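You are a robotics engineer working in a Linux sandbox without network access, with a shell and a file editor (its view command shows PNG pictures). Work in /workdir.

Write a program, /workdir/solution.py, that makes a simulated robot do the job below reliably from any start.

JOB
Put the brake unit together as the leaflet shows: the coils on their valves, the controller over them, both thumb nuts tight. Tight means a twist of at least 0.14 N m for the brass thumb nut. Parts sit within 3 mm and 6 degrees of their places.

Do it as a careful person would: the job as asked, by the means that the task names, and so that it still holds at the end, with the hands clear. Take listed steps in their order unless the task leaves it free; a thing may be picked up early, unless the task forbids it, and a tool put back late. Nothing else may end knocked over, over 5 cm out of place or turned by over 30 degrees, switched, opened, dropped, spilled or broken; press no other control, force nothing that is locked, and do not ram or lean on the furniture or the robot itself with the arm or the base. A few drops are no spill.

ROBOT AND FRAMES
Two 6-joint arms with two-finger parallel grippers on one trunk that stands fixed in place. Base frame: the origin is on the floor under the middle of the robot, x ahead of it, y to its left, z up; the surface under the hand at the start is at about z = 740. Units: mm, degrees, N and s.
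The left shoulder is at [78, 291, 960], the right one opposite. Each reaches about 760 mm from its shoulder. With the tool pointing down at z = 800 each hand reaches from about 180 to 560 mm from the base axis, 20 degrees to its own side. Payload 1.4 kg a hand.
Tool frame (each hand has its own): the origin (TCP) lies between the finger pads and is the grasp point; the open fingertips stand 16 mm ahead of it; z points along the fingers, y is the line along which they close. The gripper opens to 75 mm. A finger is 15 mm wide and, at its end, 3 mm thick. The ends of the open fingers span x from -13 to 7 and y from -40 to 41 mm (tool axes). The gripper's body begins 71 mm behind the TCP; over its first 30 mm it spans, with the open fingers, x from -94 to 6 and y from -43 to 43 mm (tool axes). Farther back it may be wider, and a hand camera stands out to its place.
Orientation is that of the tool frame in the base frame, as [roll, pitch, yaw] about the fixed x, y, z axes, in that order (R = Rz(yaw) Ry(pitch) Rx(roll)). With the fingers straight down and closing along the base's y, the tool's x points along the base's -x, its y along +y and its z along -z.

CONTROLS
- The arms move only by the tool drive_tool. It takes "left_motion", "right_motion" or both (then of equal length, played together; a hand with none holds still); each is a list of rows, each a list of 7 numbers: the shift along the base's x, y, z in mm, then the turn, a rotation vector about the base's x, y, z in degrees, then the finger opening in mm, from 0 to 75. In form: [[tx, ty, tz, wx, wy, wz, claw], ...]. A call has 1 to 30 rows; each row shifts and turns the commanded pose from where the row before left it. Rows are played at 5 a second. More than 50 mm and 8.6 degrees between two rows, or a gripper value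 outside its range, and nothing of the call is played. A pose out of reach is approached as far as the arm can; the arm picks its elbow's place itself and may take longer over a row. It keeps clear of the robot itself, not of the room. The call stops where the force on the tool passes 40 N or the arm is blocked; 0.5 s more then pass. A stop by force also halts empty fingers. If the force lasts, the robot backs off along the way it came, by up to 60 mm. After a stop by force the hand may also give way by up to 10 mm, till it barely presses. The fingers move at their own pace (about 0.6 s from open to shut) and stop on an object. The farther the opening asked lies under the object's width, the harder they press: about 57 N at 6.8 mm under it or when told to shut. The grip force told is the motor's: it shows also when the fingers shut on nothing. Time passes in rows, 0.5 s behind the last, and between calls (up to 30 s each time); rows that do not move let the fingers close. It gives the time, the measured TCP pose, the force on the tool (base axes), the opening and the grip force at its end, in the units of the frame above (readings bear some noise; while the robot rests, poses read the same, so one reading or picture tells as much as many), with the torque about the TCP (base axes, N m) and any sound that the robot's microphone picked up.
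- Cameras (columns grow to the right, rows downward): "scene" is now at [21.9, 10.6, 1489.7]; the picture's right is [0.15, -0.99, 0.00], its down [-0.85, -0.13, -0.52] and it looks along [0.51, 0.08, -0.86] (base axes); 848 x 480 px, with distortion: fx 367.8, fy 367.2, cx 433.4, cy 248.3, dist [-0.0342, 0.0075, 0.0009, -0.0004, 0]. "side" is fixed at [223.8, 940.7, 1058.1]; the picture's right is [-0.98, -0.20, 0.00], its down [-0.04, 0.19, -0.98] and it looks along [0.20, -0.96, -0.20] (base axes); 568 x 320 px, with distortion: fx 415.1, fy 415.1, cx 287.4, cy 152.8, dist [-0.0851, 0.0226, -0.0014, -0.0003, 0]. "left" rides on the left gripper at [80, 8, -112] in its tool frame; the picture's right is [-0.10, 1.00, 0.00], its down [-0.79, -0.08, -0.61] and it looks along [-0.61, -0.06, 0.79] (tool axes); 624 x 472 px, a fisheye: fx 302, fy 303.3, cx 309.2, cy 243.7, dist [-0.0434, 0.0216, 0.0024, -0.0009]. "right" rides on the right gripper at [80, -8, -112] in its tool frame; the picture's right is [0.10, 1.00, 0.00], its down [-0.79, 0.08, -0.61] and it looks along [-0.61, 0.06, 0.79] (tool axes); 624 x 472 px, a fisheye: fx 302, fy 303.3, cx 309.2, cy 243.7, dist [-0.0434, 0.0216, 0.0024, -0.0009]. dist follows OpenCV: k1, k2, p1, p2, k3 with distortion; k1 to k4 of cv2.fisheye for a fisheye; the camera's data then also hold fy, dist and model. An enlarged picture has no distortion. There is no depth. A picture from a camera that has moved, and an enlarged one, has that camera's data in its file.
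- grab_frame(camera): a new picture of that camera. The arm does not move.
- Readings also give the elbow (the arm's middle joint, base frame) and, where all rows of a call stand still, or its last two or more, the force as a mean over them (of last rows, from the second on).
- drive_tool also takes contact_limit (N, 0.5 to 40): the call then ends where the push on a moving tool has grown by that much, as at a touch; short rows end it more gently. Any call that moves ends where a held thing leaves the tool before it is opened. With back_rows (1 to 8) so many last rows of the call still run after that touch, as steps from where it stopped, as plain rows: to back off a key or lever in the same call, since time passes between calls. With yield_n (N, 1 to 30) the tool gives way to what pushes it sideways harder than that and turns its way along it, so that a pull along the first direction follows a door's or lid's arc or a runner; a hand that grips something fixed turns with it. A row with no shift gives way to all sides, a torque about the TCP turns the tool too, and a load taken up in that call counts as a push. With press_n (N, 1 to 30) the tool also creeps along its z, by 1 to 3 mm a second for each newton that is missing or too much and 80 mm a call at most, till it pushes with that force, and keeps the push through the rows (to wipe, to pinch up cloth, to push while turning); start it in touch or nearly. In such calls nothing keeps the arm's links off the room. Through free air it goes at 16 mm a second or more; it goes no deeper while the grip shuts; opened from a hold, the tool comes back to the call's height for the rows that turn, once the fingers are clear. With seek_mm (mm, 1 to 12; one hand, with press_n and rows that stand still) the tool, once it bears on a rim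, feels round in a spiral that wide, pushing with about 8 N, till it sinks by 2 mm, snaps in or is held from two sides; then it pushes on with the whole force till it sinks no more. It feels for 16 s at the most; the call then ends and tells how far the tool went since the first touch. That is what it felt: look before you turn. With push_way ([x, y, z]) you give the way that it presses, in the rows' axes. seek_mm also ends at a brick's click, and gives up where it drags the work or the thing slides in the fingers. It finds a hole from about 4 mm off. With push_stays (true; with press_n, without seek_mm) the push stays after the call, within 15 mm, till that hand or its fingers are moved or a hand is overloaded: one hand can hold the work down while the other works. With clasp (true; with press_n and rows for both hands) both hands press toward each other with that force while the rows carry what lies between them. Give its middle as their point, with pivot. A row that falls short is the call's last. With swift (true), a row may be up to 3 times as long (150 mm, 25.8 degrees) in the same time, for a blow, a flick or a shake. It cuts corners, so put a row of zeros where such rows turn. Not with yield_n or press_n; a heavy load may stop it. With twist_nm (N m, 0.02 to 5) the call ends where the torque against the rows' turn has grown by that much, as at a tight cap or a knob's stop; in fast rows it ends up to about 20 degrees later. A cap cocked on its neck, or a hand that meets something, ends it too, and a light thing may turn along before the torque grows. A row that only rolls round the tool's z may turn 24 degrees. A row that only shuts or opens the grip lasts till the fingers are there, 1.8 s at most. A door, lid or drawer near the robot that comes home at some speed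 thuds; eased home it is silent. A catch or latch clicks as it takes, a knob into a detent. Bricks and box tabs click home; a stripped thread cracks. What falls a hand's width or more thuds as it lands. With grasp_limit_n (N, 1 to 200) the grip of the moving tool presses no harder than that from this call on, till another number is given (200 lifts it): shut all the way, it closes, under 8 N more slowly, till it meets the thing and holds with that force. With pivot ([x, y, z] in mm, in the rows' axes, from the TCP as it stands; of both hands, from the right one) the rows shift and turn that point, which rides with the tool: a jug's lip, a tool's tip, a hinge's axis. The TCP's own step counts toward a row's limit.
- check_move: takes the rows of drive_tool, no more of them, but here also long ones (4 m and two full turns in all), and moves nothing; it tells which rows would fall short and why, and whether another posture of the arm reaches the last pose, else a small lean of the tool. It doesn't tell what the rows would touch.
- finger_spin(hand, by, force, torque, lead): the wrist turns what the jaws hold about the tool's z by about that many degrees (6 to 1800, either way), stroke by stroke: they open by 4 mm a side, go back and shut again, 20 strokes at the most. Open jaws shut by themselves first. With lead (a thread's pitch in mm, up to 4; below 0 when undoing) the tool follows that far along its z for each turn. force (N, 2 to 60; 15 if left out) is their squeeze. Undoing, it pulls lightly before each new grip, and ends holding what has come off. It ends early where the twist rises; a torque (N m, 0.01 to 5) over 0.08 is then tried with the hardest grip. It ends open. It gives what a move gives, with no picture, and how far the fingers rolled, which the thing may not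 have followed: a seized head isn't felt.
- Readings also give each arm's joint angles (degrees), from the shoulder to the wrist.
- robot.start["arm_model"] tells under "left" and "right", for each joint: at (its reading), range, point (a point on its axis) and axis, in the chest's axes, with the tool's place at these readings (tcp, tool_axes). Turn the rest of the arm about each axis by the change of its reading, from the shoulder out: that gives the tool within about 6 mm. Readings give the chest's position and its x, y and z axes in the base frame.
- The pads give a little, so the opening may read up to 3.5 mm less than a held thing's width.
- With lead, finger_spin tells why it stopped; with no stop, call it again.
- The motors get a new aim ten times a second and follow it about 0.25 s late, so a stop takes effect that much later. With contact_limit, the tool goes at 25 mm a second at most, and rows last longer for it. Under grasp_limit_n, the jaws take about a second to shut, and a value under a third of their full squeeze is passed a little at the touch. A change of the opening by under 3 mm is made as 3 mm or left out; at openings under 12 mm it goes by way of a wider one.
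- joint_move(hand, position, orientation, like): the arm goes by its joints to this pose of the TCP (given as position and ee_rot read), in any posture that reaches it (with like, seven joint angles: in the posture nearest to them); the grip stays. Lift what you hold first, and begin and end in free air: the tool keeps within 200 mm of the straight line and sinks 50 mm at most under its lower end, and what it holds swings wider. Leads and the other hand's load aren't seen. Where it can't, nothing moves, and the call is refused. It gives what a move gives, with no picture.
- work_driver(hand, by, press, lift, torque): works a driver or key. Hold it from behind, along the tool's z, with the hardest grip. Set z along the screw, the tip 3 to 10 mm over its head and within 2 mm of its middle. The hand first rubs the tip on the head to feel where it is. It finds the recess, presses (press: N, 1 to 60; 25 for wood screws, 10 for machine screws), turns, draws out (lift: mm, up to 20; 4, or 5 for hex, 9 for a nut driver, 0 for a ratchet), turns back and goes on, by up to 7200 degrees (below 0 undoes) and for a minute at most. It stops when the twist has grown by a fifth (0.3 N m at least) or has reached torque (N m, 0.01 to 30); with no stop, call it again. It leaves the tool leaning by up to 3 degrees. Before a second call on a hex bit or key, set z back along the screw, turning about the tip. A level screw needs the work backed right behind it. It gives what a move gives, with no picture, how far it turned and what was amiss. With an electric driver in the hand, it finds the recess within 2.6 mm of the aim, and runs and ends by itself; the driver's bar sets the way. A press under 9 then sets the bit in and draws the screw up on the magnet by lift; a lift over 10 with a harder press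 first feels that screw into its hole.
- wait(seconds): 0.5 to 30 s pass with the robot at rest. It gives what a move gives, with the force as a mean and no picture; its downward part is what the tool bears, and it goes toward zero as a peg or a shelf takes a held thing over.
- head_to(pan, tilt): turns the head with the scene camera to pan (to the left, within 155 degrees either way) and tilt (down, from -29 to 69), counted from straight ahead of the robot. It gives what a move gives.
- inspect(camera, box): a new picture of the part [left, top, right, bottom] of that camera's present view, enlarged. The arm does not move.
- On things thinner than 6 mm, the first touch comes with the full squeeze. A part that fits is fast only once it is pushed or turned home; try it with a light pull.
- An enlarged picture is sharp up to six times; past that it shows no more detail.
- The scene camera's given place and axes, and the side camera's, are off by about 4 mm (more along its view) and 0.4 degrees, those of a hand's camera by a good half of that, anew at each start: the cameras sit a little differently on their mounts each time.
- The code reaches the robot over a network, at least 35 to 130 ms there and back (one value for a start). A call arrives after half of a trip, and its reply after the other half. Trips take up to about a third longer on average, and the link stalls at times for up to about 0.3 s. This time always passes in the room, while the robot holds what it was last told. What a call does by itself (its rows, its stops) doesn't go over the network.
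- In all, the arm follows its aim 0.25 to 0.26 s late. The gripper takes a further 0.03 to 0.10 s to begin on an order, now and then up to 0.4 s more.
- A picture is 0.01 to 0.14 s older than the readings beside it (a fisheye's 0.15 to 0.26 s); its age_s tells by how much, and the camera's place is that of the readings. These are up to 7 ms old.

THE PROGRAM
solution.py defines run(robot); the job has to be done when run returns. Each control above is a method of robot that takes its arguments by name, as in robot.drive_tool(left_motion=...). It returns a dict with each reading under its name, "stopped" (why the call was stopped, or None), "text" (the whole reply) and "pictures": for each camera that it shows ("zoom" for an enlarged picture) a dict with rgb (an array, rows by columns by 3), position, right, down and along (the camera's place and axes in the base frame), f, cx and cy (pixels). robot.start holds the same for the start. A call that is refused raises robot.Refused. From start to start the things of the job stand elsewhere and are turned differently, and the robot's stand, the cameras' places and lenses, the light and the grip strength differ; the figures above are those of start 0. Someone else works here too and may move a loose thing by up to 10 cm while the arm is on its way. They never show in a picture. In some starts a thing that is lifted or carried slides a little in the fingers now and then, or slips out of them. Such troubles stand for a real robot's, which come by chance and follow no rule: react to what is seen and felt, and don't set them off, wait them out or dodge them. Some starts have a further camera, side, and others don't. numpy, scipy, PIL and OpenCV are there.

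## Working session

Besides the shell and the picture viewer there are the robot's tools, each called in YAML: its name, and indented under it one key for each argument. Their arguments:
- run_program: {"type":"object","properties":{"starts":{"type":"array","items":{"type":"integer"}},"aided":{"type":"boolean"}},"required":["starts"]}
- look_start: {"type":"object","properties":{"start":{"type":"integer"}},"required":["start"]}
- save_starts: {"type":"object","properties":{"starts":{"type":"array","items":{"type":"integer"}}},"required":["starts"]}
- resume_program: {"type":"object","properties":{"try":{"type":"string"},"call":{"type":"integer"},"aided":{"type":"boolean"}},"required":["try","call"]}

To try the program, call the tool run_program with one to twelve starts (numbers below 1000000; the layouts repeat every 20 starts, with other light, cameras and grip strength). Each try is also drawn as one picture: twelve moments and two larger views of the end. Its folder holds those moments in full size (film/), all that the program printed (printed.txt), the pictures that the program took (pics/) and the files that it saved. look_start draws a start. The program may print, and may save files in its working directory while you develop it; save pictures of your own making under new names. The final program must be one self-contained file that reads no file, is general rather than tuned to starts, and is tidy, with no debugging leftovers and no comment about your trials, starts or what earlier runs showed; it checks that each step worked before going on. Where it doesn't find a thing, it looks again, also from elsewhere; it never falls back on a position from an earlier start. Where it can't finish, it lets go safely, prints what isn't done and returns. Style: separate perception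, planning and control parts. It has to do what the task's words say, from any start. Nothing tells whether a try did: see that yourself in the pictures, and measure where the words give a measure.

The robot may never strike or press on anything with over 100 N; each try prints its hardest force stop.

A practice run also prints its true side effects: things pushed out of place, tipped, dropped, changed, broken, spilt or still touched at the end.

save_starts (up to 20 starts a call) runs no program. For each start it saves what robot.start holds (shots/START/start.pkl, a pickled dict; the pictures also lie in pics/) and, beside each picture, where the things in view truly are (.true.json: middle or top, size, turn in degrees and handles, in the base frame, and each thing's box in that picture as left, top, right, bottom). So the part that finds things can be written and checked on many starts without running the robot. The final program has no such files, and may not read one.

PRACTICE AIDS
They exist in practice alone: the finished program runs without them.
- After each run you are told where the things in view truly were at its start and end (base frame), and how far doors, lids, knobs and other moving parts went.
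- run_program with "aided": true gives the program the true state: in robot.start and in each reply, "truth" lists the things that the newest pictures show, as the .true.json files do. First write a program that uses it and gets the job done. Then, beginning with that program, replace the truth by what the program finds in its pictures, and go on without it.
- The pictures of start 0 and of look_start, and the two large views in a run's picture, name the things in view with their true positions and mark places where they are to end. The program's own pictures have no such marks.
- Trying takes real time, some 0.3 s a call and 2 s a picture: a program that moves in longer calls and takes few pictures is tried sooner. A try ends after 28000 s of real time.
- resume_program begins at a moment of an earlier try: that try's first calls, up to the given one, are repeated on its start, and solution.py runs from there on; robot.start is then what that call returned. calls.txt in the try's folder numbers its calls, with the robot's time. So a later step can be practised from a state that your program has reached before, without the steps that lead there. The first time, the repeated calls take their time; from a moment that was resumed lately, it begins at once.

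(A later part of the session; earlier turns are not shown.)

View /workdir/view/scenes0.png

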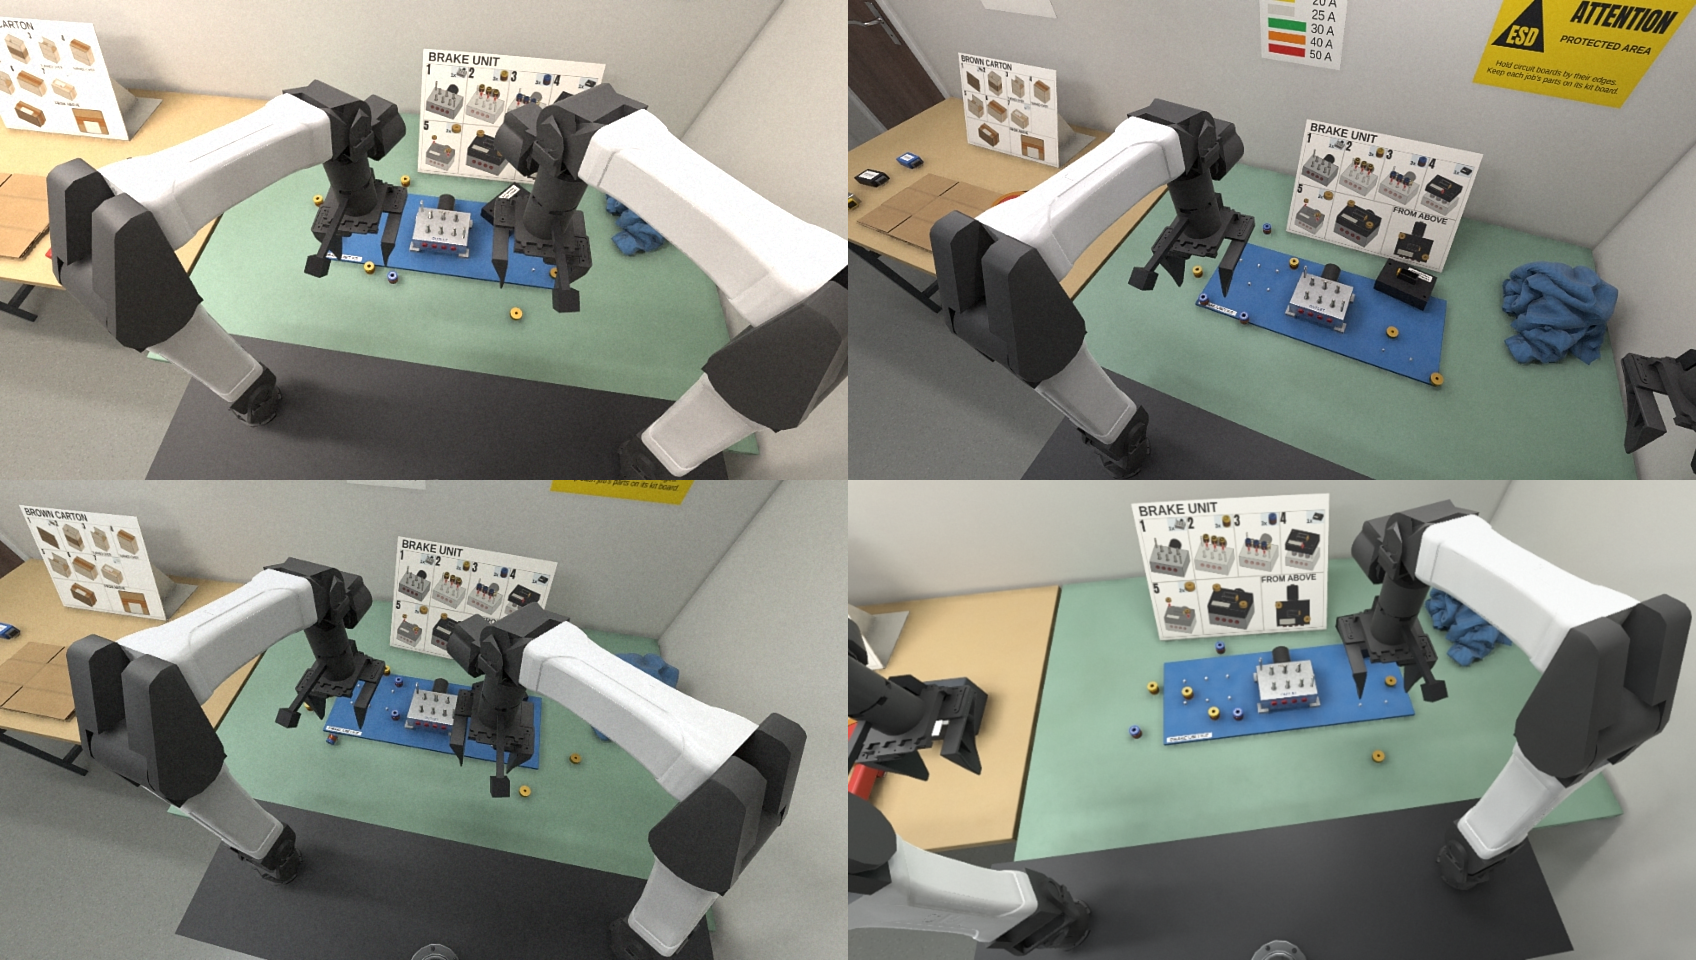

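View /workdir/view/scenes4.png

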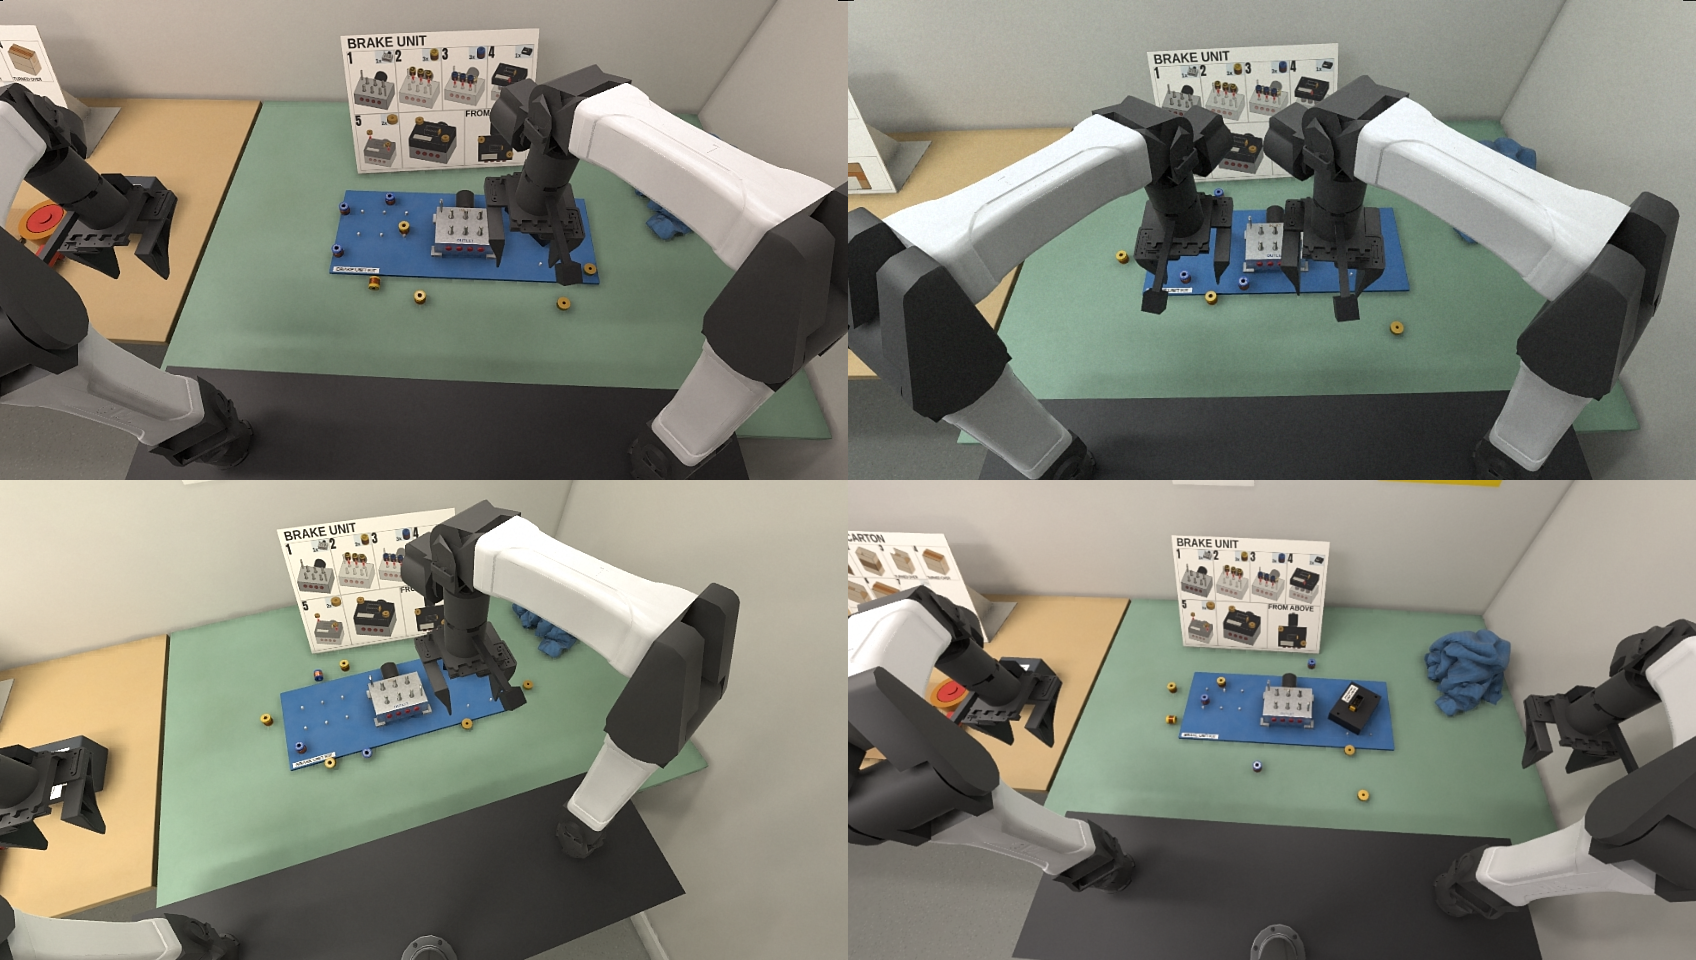

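```bash
cd /workdir; cat > solution.py <<'E'
import json, numpy as np
def run(robot):
    print(json.dumps(robot.start.get('truth'))[:3000])
    print([a for a in dir(robot) if not a.startswith('_')])
    for box in ([318,50,488,178],[322,65,405,125],[400,65,485,125],[322,118,405,178],[400,118,485,178],[395,185,485,260],[470,190,550,265],[315,185,400,265]):
        r=robot.inspect(camera='scene',box=box)
        print(r['text'])
        print({k:{a:(b if a!='rgb' else b.shape) for a,b in p.items()} for k,p in r['pictures'].items()})
    r=robot.grab_frame(camera='left'); print(r['text'])
    r=robot.inspect(camera='left',box=[200,150,420,330]); print(r['text'])
    print({k:{a:(b if a!='rgb' else b.shape) for a,b in p.items()} for k,p in r['pictures'].items()})
    r=robot.drive_tool(left_motion=[[0,0,0,0,0,0,30]]*3); print(r['text']); print(r.keys(), r['pictures'].keys())
E
```

```text
(no output)
```

run_program:
  starts: [7]
  aided: true

```text
start 7: the program ran to its end; ended at 2 s after 11 calls; force stops 0; side effects: none; picture: runs/003_start7/film.png
truly, at the start (base frame, mm): yellow valve coil middle [571.0, 201.0, 759.0], turned -164.0 degrees; yellow valve coil middle [549.0, 339.0, 751.0], turned 54.0 degrees; yellow valve coil middle [446.0, 318.0, 750.0], turned -179.0 degrees; blue valve coil middle [326.0, 76.0, 751.0], turned 145.0 degrees; blue valve coil middle [663.0, -53.0, 751.0], turned 152.0 degrees; blue valve coil middle [511.0, 237.0, 759.0], turned -90.0 degrees; brake controller middle [507.0, -170.0, 772.0], turned 149.0 degrees; brass thumb nut middle [269.0, -180.0, 747.0], turned -148.0 degrees; brass thumb nut middle [386.0, -152.0, 749.0], turned -8.0 degrees; return label middle [500.0, 760.0, 815.0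], turned -90.0 degrees; blue t-shirt middle [658.0, -492.0, 784.0], its own corners (two of the hem, then the upper outer ends) [[650.0, -398.0, 743.0], [677.0, -502.0, 742.0], [529.0, -411.0, 752.0], [717.0, -423.0, 741.0]], the middle of its top edge [626.0, -602.0, 744.0], 12% lying open; label feeder middle [526.0, 760.0, 777.0], turned -90.0 degrees
truly, at the end (base frame, mm): yellow valve coil middle [571.0, 201.0, 759.0], turned -164.0 degrees; yellow valve coil middle [549.0, 339.0, 751.0], turned 54.0 degrees; yellow valve coil middle [446.0, 318.0, 750.0], turned -179.0 degrees; blue valve coil middle [326.0, 76.0, 751.0], turned 145.0 degrees; blue valve coil middle [663.0, -53.0, 751.0], turned 152.0 degrees; blue valve coil middle [511.0, 237.0, 759.0], turned -90.0 degrees; brake controller middle [507.0, -170.0, 772.0], turned 149.0 degrees; brass thumb nut middle [269.0, -180.0, 747.0], turned -148.0 degrees; brass thumb nut middle [386.0, -152.0, 749.0], turned -8.0 degrees; return label middle [500.0, 760.0, 815.0], turned -90.0 degrees; blue t-shirt middle [658.0, -492.0, 784.0], its own corners (two of the hem, then the upper outer ends) [[650.0, -398.0, 743.0], [677.0, -502.0, 742.0], [529.0, -411.0, 752.0], [717.0, -423.0, 741.0]], the middle of its top edge [626.0, -602.0, 744.0], 12% lying open; label feeder middle [526.0, 760.0, 777.0], turned -90.0 degrees
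t': array([ 0.0618, -0.9981,  0.    ]), 'down': array([-0.8699, -0.0538, -0.4903]), 'along': array([ 0.4894,  0.0303, -0.8715]), 'f': 2066.9, 'cx': 381.6, 'cy': 406.6, 'age_s': 0.03, 'rgb': (482, 848, 3)}}
6.38 times; it has an f, cx and cy of its own
{'zoom': {'position': array([  20.4,    4.1, 1487.8]), 'right': array([ 0.0618, -0.9981,  0.    ]), 'down': array([-0.8699, -0.0538, -0.4903]), 'along': array([ 0.4894,  0.0303, -0.8715]), 'f': 2062.2, 'cx': -67.1, 'cy': 375.0, 'age_s': 0.033, 'rgb': (482, 848, 3)}}
5.98 times; it has an f, cx and cy of its own
{'zoom': {'position': array([  20.4,    4.1, 1487.8]), 'right': array([ 0.0618, -0.9981,  0.    ]), 'down': array([-0.8699, -0.0538, -0.4903]), 'along': array([ 0.4894,  0.0303, -0.8715]), 'f': 1932.9, 'cx': 879.9, 'cy': 381.7, 'age_s': 0.037, 'rgb': (482, 848, 3)}}
taken
2.59 times; it has an f, cx and cy of its own
{'zoom': {'position': array([ 175.5,  477. , 1093.6]), 'right': array([0.093 , 0.9956, 0.0083]), 'down': array([ 0.7878, -0.0786,  0.6109]), 'along': array([ 0.6089, -0.0503, -0.7916]), 'f': 782.5, 'cx': 309.2, 'cy': 323.0, 'age_s': 0.219, 'rgb': (624, 624, 3)}}
time_s: 2.1
left_position: [255.0, 470.9, 981.9]
left_ee_rot: [179.5, 0.0, -179.7]
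left_contact_force: [-0.5, 0.6, -0.1]
left_mean force: [0.03, 0.03, -0.05]
left_moment: [0.01, -0.01, -0.03]
left_finger_gap: 29.5
left_grip_force: 0.1
left_joint angles: [-35.4, 4.4, 0.0, 99.6, 75.7, 90.4, -35.1]
left_elbow: [93.1, 323.0, 1223.1]
right_position: [265.6, -451.9, 982.5]
right_ee_rot: [-179.5, 0.0, 179.7]
right_contact_force: [-0.3, 0.6, -0.2]
right_mean force: [0.02, 0.04, -0.02]
right_moment: [0.0, 0.0, 0.0]
right_finger_gap: 74.9
right_grip_force: 0.1
right_joint angles: [-31.1, 4.1, 0.0, 99.8, 75.8, 90.5, -30.8]
right_elbow: [93.0, -320.0, 1223.0]
left joints allow a turn about the tool's z of: [80.0, -160.0]
chest position: [-0.1, 0.1, 959.9]
chest axes: [[1.0, 0.0, 0.0], [0.0, 1.0, 0.0], [0.0, 0.0, 1.0]]
head pan, tilt: [3.5, 60.6]
dict_keys(['stopped', 'text', 'time_s', 'left_position', 'left_ee_rot', 'left_contact_force', 'left_mean force', 'left_moment', 'left_finger_gap', 'left_grip_force', 'left_joint angles', 'left_elbow', 'right_position', 'right_ee_rot', 'right_contact_force', 'right_mean force', 'right_moment', 'right_finger_gap', 'right_grip_force', 'right_joint angles', 'right_elbow', "left joints allow a turn about the tool's z of", 'chest position', 'chest axes', 'head pan, tilt', 'truth', 'pictures']) dict_keys([])
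```

```bash
cd /workdir; ls runs/003_start7 runs/003_start7/pics; head -c 3500 runs/003_start7/printed.txt | tail -c 900; cat runs/003_start7/calls.txt
```

```text
runs/003_start7:
calls.txt
film
film.png
pics
printed.txt
solution.py

runs/003_start7/pics:
000_left.json
000_left.png
000_right.json
000_right.png
000_scene.json
000_scene.png
000_side.json
000_side.png
001_zoom.json
001_zoom.png
002_zoom.json
002_zoom.png
003_zoom.json
003_zoom.png
004_zoom.json
004_zoom.png
005_zoom.json
005_zoom.png
006_zoom.json
006_zoom.png
007_zoom.json
007_zoom.png
008_zoom.json
008_zoom.png
009_left.json
009_left.png
010_zoom.json
010_zoom.png
}
7.79 times; it has an f, cx and cy of its own
{'zoom': {'position': array([  20.4,    4.1, 1487.8]), 'right': array([ 0.0618, -0.9981,  0.    ]), 'down': array([-0.8699, -0.0538, -0.4903]), 'along': array([ 0.4894,  0.0303, -0.8715]), 'f': 2518.1, 'cx': 351.9, 'cy': 1449.5, 'age_s': 0.019, 'rgb': (482, 848, 3)}}
7.86 times; it has an f, cx and cy of its own
{'zoom': {'position': array([  20.4,    4.1, 1487.8]), 'right': array([ 0.0618, -0.9981,  0.    ]), 'down': array([-0.8699, -0.0538, -0.4903]), 'along': array([ 0.4894,  0.0303, -0.8715]), 'f': 2539.6, 'cx': 977.6, 'cy': 1036.1, 'age_s': 0.022, 'rgb': (482, 848, 3)}}
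7.90 times; it has an f, cx and cy of its own
{'zoom': {'position': array([  20.4,    4.1, 1487.8]), 'right': array([ 0.0618, -0.9981,  0.    ]), 'down': array([-0.8699, -0.0538, -0.4903]), 'along': array([ 0.4894,  0.0303, -0.8715]), 'f': 2554.1, 'cx': 351.3, 'cy': 1031 0.1 s inspect
2 0.1 s inspect
3 0.2 s inspect
4 0.3 s inspect
5 0.3 s inspect
6 0.4 s inspect
7 0.5 s inspect
8 0.6 s inspect
9 0.6 s grab_frame
10 0.7 s inspect
11 2.1 s drive_tool
```

View /workdir/runs/003_start7/pics/001_zoom.png

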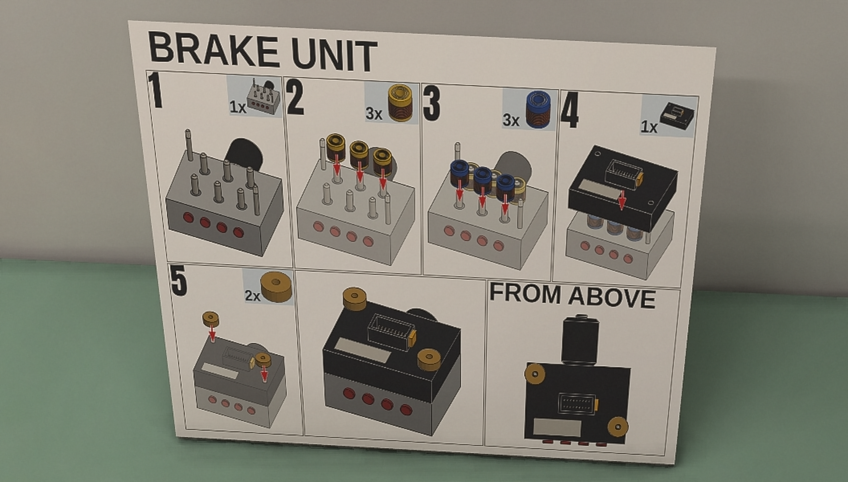

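```bash
cd /workdir; cat > dev/mont.py <<'E'
import sys,cv2,numpy as np
def mont(files,out,cols=2,w=None,label=True):
    ims=[cv2.imread(f) if isinstance(f,str) else f for f in files]
    if w: ims=[cv2.resize(i,(w,int(i.shape[0]*w/i.shape[1])),interpolation=cv2.INTER_AREA if w<i.shape[1] else cv2.INTER_CUBIC) for i in ims]
    H=max(i.shape[0] for i in ims);W=max(i.shape[1] for i in ims)
    rows=(len(ims)+cols-1)//cols
    o=np.zeros((rows*H,cols*W,3),np.uint8)
    for k,i in enumerate(ims):
        o[k//cols*H:k//cols*H+i.shape[0],k%cols*W:k%cols*W+i.shape[1]]=i
        if label and isinstance(files[k],str): cv2.putText(o,files[k].split('/')[-1][:-4],(k%cols*W+3,k//cols*H+14),0,0.5,(0,0,255),1)
    cv2.imwrite(out,o)
if __name__=='__main__':
    mont(sys.argv[4:],sys.argv[1],int(sys.argv[2]),int(sys.argv[3]) or None)
E
python3 dev/mont.py view/a.png 2 0 runs/003_start7/pics/00[2-5]_zoom.png;python3 dev/mont.py view/b.png 2 0 runs/003_start7/pics/00[6-8]_zoom.png
```

```text
(no output)
```

View /workdir/view/a.png

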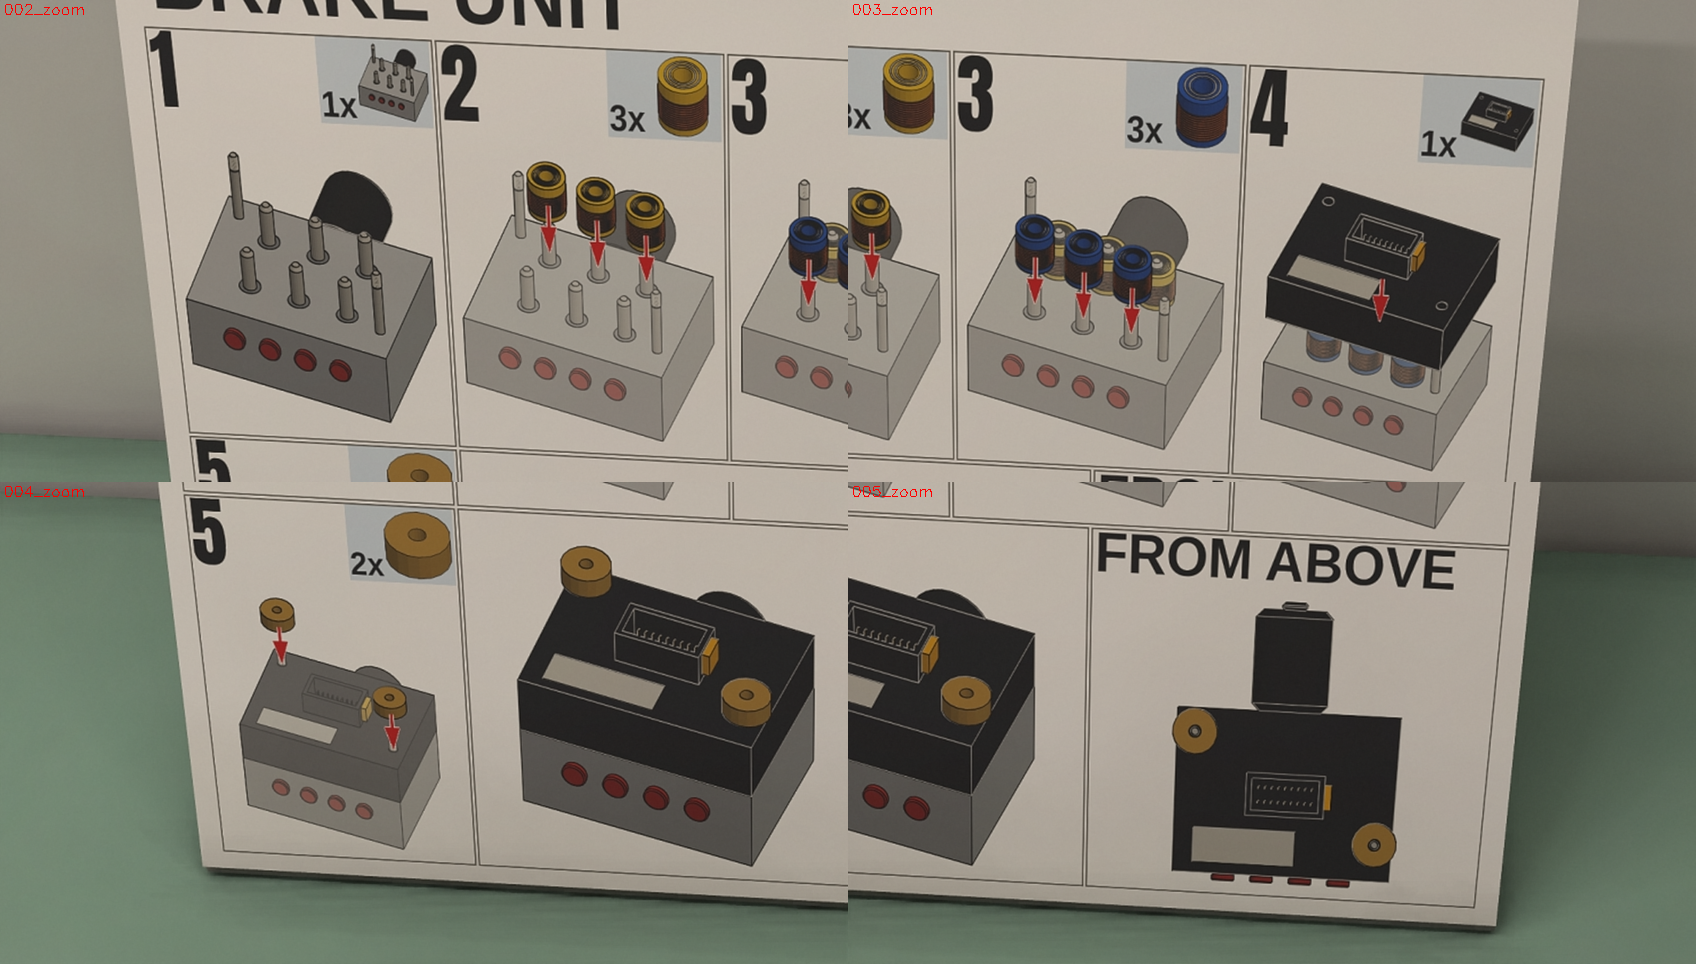

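View /workdir/view/b.png

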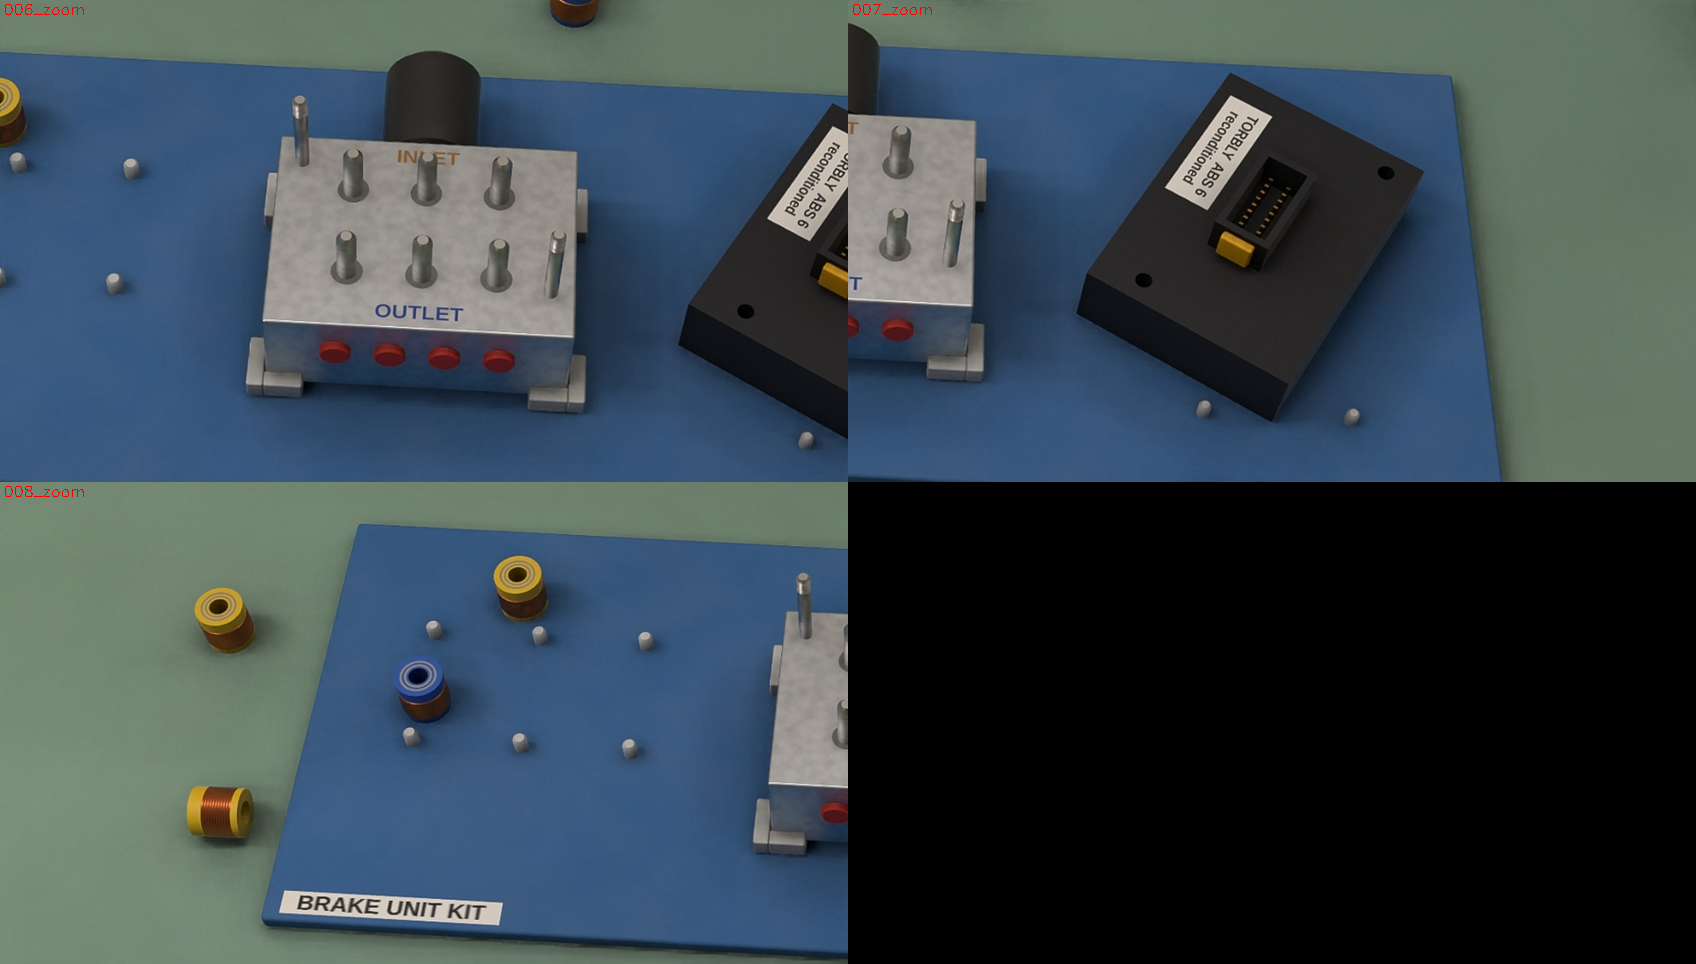

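```bash
cd /workdir
cat > dev/kin.py <<'E'
import numpy as np, pickle
from scipy.spatial.transform import Rotation as Rot
d=pickle.load(open('shots/0/start.pkl','rb'))
for h in ('left','right'):
    m=d['arm_model'][h]
    at=np.array(m['at']);P=np.array(m['point']);A=np.array(m['axis'])
    # go to zero config
    def fk(q):
        R=np.eye(3);t=np.zeros(3);pts=[];ax=[]
        for i in range(7):
            pts.append(R@P[i]+t);ax.append(R@A[i])
            if i==2: continue
            Ri=Rot.from_rotvec(A[i]/np.linalg.norm(A[i])*np.radians(q[i]-at[i])).as_matrix()
            t=t+R@(P[i]-Ri@P[i]);R=R@Ri
        return R@np.array(m['tcp'])+t,R@np.array(m['tool_axes']).T,np.array(pts),np.array(ax)
    p,R,pts,ax=fk([0,0,0,90,90,90,0])
    np.set_printoptions(precision=3,suppress=True)
    print(h,p,'\n',R,'\n',pts,'\n',ax)
    for s in range(0,20,3):
        e=pickle.load(open(f'shots/{s}/start.pkl','rb'))
        print(fk(e[h+'_joint angles'])[0]+e['chest position']-e[h+'_position'], e['arm_model'][h]['point'][0])
for s in range(20):
    e=pickle.load(open(f'shots/{s}/start.pkl','rb'))
    o=[]
    for h in ('left','right'):
        R=Rot.from_euler('xyz',e[h+'_ee_rot'],degrees=True).as_matrix();c=e['pictures'][h]
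        o+= [np.round(R.T@(c['position']-e[h+'_position']),1),np.round(R.T@c['along'],3)]
    c=e['pictures']['left'];sc=e['pictures']['scene']
    print(s,*o,c['f'],c['cx'],c['cy'],sc['f'],sc['position'],e['pictures'].get('side',{}).get('position'))
E
python3 dev/kin.py
```

```text
left [281.004 300.     83.724] 
 [[-1. -0. -0.]
 [-0.  1.  0.]
 [ 0.  0. -1.]] 
 [[ 60.    300.    -40.9  ]
 [ 79.992 300.015   0.   ]
 [ 79.992 300.015   0.   ]
 [ 80.06  299.94  263.978]
 [325.02  299.968 323.998]
 [364.549 300.002 249.973]
 [324.988 299.964 214.697]] 
 [[ 0.  0. -1.]
 [-0.  1.  0.]
 [ 0.  0.  0.]
 [-0.  1.  0.]
 [-0.  1. -0.]
 [ 1.  0. -0.]
 [ 0. -0.  1.]]
[-0.21   0.4    0.087] [60.0, 300.0, -40.9]
[-0.377  0.264  0.179] [60.0, 300.0, -40.9]
[ 0.19  -0.434  0.123] [60.0, 300.0, -40.9]
[-0.059 -0.022 -0.088] [60.0, 300.0, -40.9]
[ 0.044 -0.03   0.174] [60.0, 300.0, -40.9]
[-0.002 -0.566 -0.038] [60.0, 300.0, -40.9]
[0.305 0.035 0.014] [60.0, 300.0, -40.9]
right [ 280.973 -299.938   83.666] 
 [[-1. -0. -0.]
 [ 0.  1.  0.]
 [ 0.  0. -1.]] 
 [[  60.    -300.     -40.9  ]
 [  79.99  -300.016    0.   ]
 [  79.99  -300.016    0.   ]
 [  79.997 -299.937  264.019]
 [ 325.036 -299.943  323.975]
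 [ 364.526 -300.041  249.97 ]
 [ 324.968 -300.009  214.672]] 
 [[ 0.  0.  1.]
 [-0.  1.  0.]
 [ 0.  0.  0.]
 [-0.  1.  0.]
 [-0.  1. -0.]
 [-1.  0.  0.]
 [-0.  0. -1.]]
[-0.117 -0.058 -0.5  ] [60.0, -300.0, -40.9]
[-0.362  0.575 -0.119] [60.0, -300.0, -40.9]
[-0.463  0.163 -0.282] [60.0, -300.0, -40.9]
[ 0.148 -0.024 -0.431] [60.0, -300.0, -40.9]
[-0.104 -0.233 -0.072] [60.0, -300.0, -40.9]
[-0.641 -0.049 -0.332] [60.0, -300.0, -40.9]
[-0.264 -0.168 -0.154] [60.0, -300.0, -40.9]
0 [  79.6    8.  -111.6] [-0.61 -0.06  0.79] [  79.8   -8.  -112. ] [-0.61   0.061  0.79 ] 302.0 309.2 243.7 367.8 [  21.9   10.6 1489.7] [ 223.8  940.7 1058.1]
1 [  79.4    8.4 -112. ] [-0.608 -0.06   0.792] [  79.5   -7.6 -112.4] [-0.608  0.059  0.792] 302.0 309.2 243.7 376.5 [  28.2   28.4 1499.8] [ -68.1  740.5 1145.8]
2 [  79.5    7.9 -111.5] [-0.61  -0.059  0.79 ] [  79.3   -7.3 -112.5] [-0.609  0.059  0.791] 302.0 309.2 243.7 327.0 [  20.5   13.8 1489.2] [ 223.3  862.2 1228.7]
3 [  79.6    7.9 -111.6] [-0.61 -0.06  0.79] [  79.4   -7.5 -112. ] [-0.609  0.059  0.791] 302.0 309.2 243.7 383.5 [  18.    -8.8 1485.8] [-167.  1108.4 1199.8]
4 [  79.8    7.4 -111.7] [-0.608 -0.06   0.792] [  79.3   -7.6 -112.4] [-0.608  0.059  0.792] 302.0 309.2 243.7 403.2 [  22.     2.8 1489.3] [ 622.4  874.4 1210.4]
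5 [  79.2    7.8 -111.8] [-0.609 -0.06   0.791] [  79.9   -8.  -112.3] [-0.609  0.06   0.791] 302.0 309.2 243.7 400.8 [  24.3   -1.3 1491.7] [  22.   730.1 1153.2]
6 [  79.1    7.5 -111.7] [-0.607 -0.059  0.792] [  79.6   -7.7 -112.2] [-0.609  0.058  0.791] 302.0 309.2 243.7 354.2 [  16.6  -20.  1487. ] [ 320.9  909.8 1121.3]
7 [  79.5    7.6 -111.6] [-0.609 -0.061  0.791] [  79.5   -8.  -112.2] [-0.609  0.059  0.791] 302.0 309.2 243.7 323.2 [  20.4    4.1 1487.8] [ -30.6 1206.  1116.6]
8 [  79.4    7.6 -111.6] [-0.609 -0.061  0.791] [  80.    -8.2 -112.3] [-0.609  0.059  0.791] 302.0 309.2 243.7 344.0 [  23.6  -19.6 1494. ] [ 560.4  939.8 1294.7]
9 [  80.     7.9 -111.8] [-0.608 -0.06   0.792] [  79.1   -7.4 -112.5] [-0.608  0.06   0.792] 302.0 309.2 243.7 334.7 [  22.8   -6.4 1490.4] [-177.8 1115.1 1129.6]
10 [  79.6    7.6 -111.8] [-0.61  -0.058  0.791] [  79.7   -7.6 -112.3] [-0.609  0.061  0.791] 302.0 309.2 243.7 322.7 [  25.4   -1.3 1492.9] [ 132.4  718.3 1192.7]
11 [  79.6    7.6 -111.7] [-0.61  -0.058  0.79 ] [  79.8   -7.6 -112. ] [-0.609  0.061  0.791] 302.0 309.2 243.7 402.3 [  19.8   29.1 1493.6] [ 147.5  831.6 1141.9]
12 [  79.6    8.1 -111.9] [-0.609 -0.061  0.791] [  79.4   -7.8 -112.1] [-0.61   0.059  0.79 ] 302.0 309.2 243.7 404.3 [  19.7   13.9 1488.4] [  47.2 1106.1 1310.9]
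13 [  79.3    7.9 -111.5] [-0.608 -0.059  0.792] [  79.3   -8.1 -112.3] [-0.608  0.061  0.791] 302.0 309.2 243.7 389.2 [  20.6   11.  1488.6] [ 140.2  772.4 1253.3]
14 [  79.2    8.  -111.7] [-0.61 -0.06  0.79] [  79.3   -7.9 -112.4] [-0.611  0.06   0.79 ] 302.0 309.2 243.7 377.3 [  25.5    7.8 1493.5] [ 190.5  829.6 1207.7]
15 [  79.7    7.4 -111.7] [-0.61  -0.059  0.79 ] [  80.    -8.3 -112.1] [-0.61   0.06   0.791] 302.0 309.2 243.7 377.1 [  21.5    9.9 1489.5] [ 595.   961.9 1255.1]
16 [  79.7    7.5 -111.7] [-0.609 -0.061  0.79 ] [  79.4   -8.3 -112.1] [-0.609  0.059  0.791] 302.0 309.2 243.7 346.1 [  21.4   12.3 1489.8] [ -19.9  677.4 1243. ]
17 [  79.5    7.8 -111.5] [-0.608 -0.06   0.791] [  79.5   -7.9 -112.3] [-0.609  0.06   0.791] 302.0 309.2 243.7 318.8 [  22.9   -9.8 1490.9] [  97.2  663.7 1238. ]
18 [  79.5    7.9 -111.8] [-0.61  -0.062  0.79 ] [  79.9   -7.6 -112.1] [-0.61   0.057  0.79 ] 302.0 309.2 243.7 407.7 [  21.5   12.4 1489.9] [  22.1  930.1 1092.2]
19 [  79.1    7.2 -111.6] [-0.608 -0.06   0.791] [  79.6   -8.  -112.5] [-0.608  0.059  0.792] 302.0 309.2 243.7 388.3 [  22.9   -0.3 1490.2] [ 255.   819.8 1275.7]
```

```bash
cd /workdir
cat > dev/exlib.py <<'E'
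import json, pickle, time, numpy as np, cv2
from scipy.spatial.transform import Rotation as Rot
np.set_printoptions(precision=2,suppress=True,linewidth=200)
def Rx(a): return Rot.from_euler('x',a,degrees=True).as_matrix()
def Ry(a): return Rot.from_euler('y',a,degrees=True).as_matrix()
def Rz(a): return Rot.from_euler('z',a,degrees=True).as_matrix()
DOWN=np.diag([-1.,1,-1])
def toolR(yaw,tilt,side=0): return Rz(yaw)@Ry(-tilt)@Rx(side)@DOWN
BASE={'left':np.array([60.,300,960]),'right':np.array([60.,-300,960])}
def ik(hand,p,R):
    w=p+R@np.array([-44,0,-166.3])-BASE[hand]
    yaw=np.degrees(np.arctan2(w[1],w[0]))
    Ra=Rz(-yaw)@R; z=Ra[:,2]
    side=np.degrees(np.arcsin(z[1])); phi=np.degrees(np.arctan2(-z[0],-z[2]))
    M=(Ry(phi)@Rx(side)).T@Ra@DOWN; roll=np.degrees(np.arctan2(M[1,0],M[0,0]))
    r=np.hypot(w[0],w[1])-20+74*np.sin(np.radians(phi)); h=w[2]+74*np.cos(np.radians(phi))
    d=np.hypot(r,h); L1,L2=264,252.24
    if d>L1+L2: return dict(d=d)
    bend=np.degrees(np.arccos((d*d-L1*L1-L2*L2)/(2*L1*L2)))
    e1=np.degrees(np.arctan2(h,r)+np.arccos((d*d+L1*L1-L2*L2)/(2*L1*d)))
    q2=90-e1;q4=bend+13.76;q5=phi-(q2+q4-90)+90
    return dict(d=round(d,1),q=np.array([yaw,q2,q4,q5,side,roll]))
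def pose(r,h): return np.array(r[h+'_position']),Rot.from_euler('xyz',r[h+'_ee_rot'],degrees=True).as_matrix()
def rv(R): return Rot.from_matrix(R).as_rotvec(degrees=True)
class Arm:
    def __init__(s,robot,h):
        s.robot=robot;s.h=h;s.r=robot.start;s.p,s.R=pose(robot.start,h);s.gap=robot.start[h+'_finger_gap']
    def rows(s,p,R,gap,step=25,ang=6):
        dp=np.array(p)-s.p;w=rv(R@s.R.T)
        n=int(max(1,np.ceil(np.linalg.norm(dp)/step),np.ceil(np.linalg.norm(w)/ang)))
        return [[*map(float,dp/n),*map(float,w/n),float(gap)]]*n
    def drive(s,rows,**k):
        s.r=s.robot.drive_tool(**{s.h+'_motion':rows},**k); return s.r
    def go(s,p,R=None,gap=None,step=25,ang=6,hold=0,say=True,**k):
        R=s.R if R is None else R; gap=s.gap if gap is None else gap
        rows=s.rows(p,R,gap,step,ang)+[[0,0,0,0,0,0,float(gap)]]*hold
        while rows:
            s.drive(rows[:30],**k);rows=rows[30:]
        s.p,s.R,s.gap=np.array(p,float),R,gap
        if say: s.say()
    def say(s,t=''):
        p,R=pose(s.r,s.h)
        print(t,s.h,'t',s.r['time_s'],'cmd',s.p,'err',p-s.p,'rot',rv(R@s.R.T),'F',s.r[s.h+'_contact_force'],'M',s.r[s.h+'_moment'],'gap',s.r[s.h+'_finger_gap'],s.r[s.h+'_grip_force'],s.r['stopped'] or '')
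def project(c,P):
    P=np.atleast_2d(P)-c['position'];X=np.stack([P@c['right'],P@c['down'],P@c['along']],1)
    x,y=X[:,0]/X[:,2],X[:,1]/X[:,2]
    if c.get('model')=='fisheye':
        r=np.hypot(x,y)+1e-9;t=np.arctan(r);k=c['dist'];s=t*(1+k[0]*t**2+k[1]*t**4+k[2]*t**6+k[3]*t**8)/r;x,y=x*s,y*s
    elif c.get('model')=='radial':
        k=c['dist'];r2=x*x+y*y;s=1+k[0]*r2+k[1]*r2**2+k[4]*r2**3
        x,y=x*s+2*k[2]*x*y+k[3]*(r2+2*x*x),y*s+k[2]*(r2+2*y*y)+2*k[3]*x*y
    return np.stack([c['f']*x+c['cx'],c.get('fy',c['f'])*y+c['cy']],1)
def loadpic(path):
    c={k:(np.array(v) if isinstance(v,list) else v) for k,v in json.load(open(path+'.json')).items()}
    c['rgb']=cv2.imread(path+'.png')[:,:,::-1].copy();return c
E
cat > dev/ex1.py <<'E'
def run(robot):
    L=Arm(robot,'left');R=Arm(robot,'right')
    log=[]
    def shot(a,boxes):
        robot.wait(seconds=0.5)
        r=robot.grab_frame(camera=a.h)
        for b in boxes:
            z=robot.inspect(camera=a.h,box=b)['pictures']['zoom'];print('   zoom',b,z['rgb'].shape,z['f'],z['cx'],z['cy'])
    L.go([400,200,930],toolR(-20,10))
    L.go([460,50,880],toolR(-35,20))
    for i in range(3): L.go(L.p)
    shot(L,[[200,120,420,340],[260,160,364,264],[150,100,470,260]])
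    for d in (1,1,1,1,1,1,-1,-1,-1,-1,-1,-1): L.go(L.p+[d,0,0])
    for d in (1,1,1,1,-1,-1,-1,-1): L.go(L.p+[0,d,0])
    for d in (1,1,1,1,-1,-1,-1,-1): L.go(L.p+[0,0,d])
    L.go([470,50,870],toolR(0,25),gap=23)
    shot(L,[[200,120,420,340],[260,180,364,284]])
    L.go([490,10,870],toolR(-60,30),gap=0)
    shot(L,[[200,120,420,340],[260,180,364,284]])
    L.go([430,10,850],toolR(-30,0),gap=40)
    shot(L,[[200,120,420,340]])
    L.go([400,200,900],toolR(-20,10))
    L.go([446,318,790],toolR(0,10))
    shot(L,[[260,140,364,244],[200,120,420,340]])
    L.go([520,339,790],toolR(0,25))
    shot(L,[[260,160,364,264],[200,120,420,340]])
    L.go([300,400,950],toolR(0,0))
    R.go([300,-300,900],toolR(0,0))
    R.go([386,-152,790],toolR(20,10),gap=40)
    shot(R,[[260,140,364,244],[200,120,420,340]])
    R.go([269,-180,790],toolR(20,0))
    shot(R,[[260,140,364,244],[200,120,420,340]])
    R.go([400,-170,900],toolR(20,10))
    R.go([490,-170,860],toolR(20,15))
    shot(R,[[200,100,420,320]])
    R.go([490,-20,880],toolR(35,20))
    shot(R,[[200,100,420,320]])
    robot.inspect(camera='side',box=[200,60,400,200])
E
cat dev/exlib.py dev/ex1.py > solution.py
```

```text
(no output)
```

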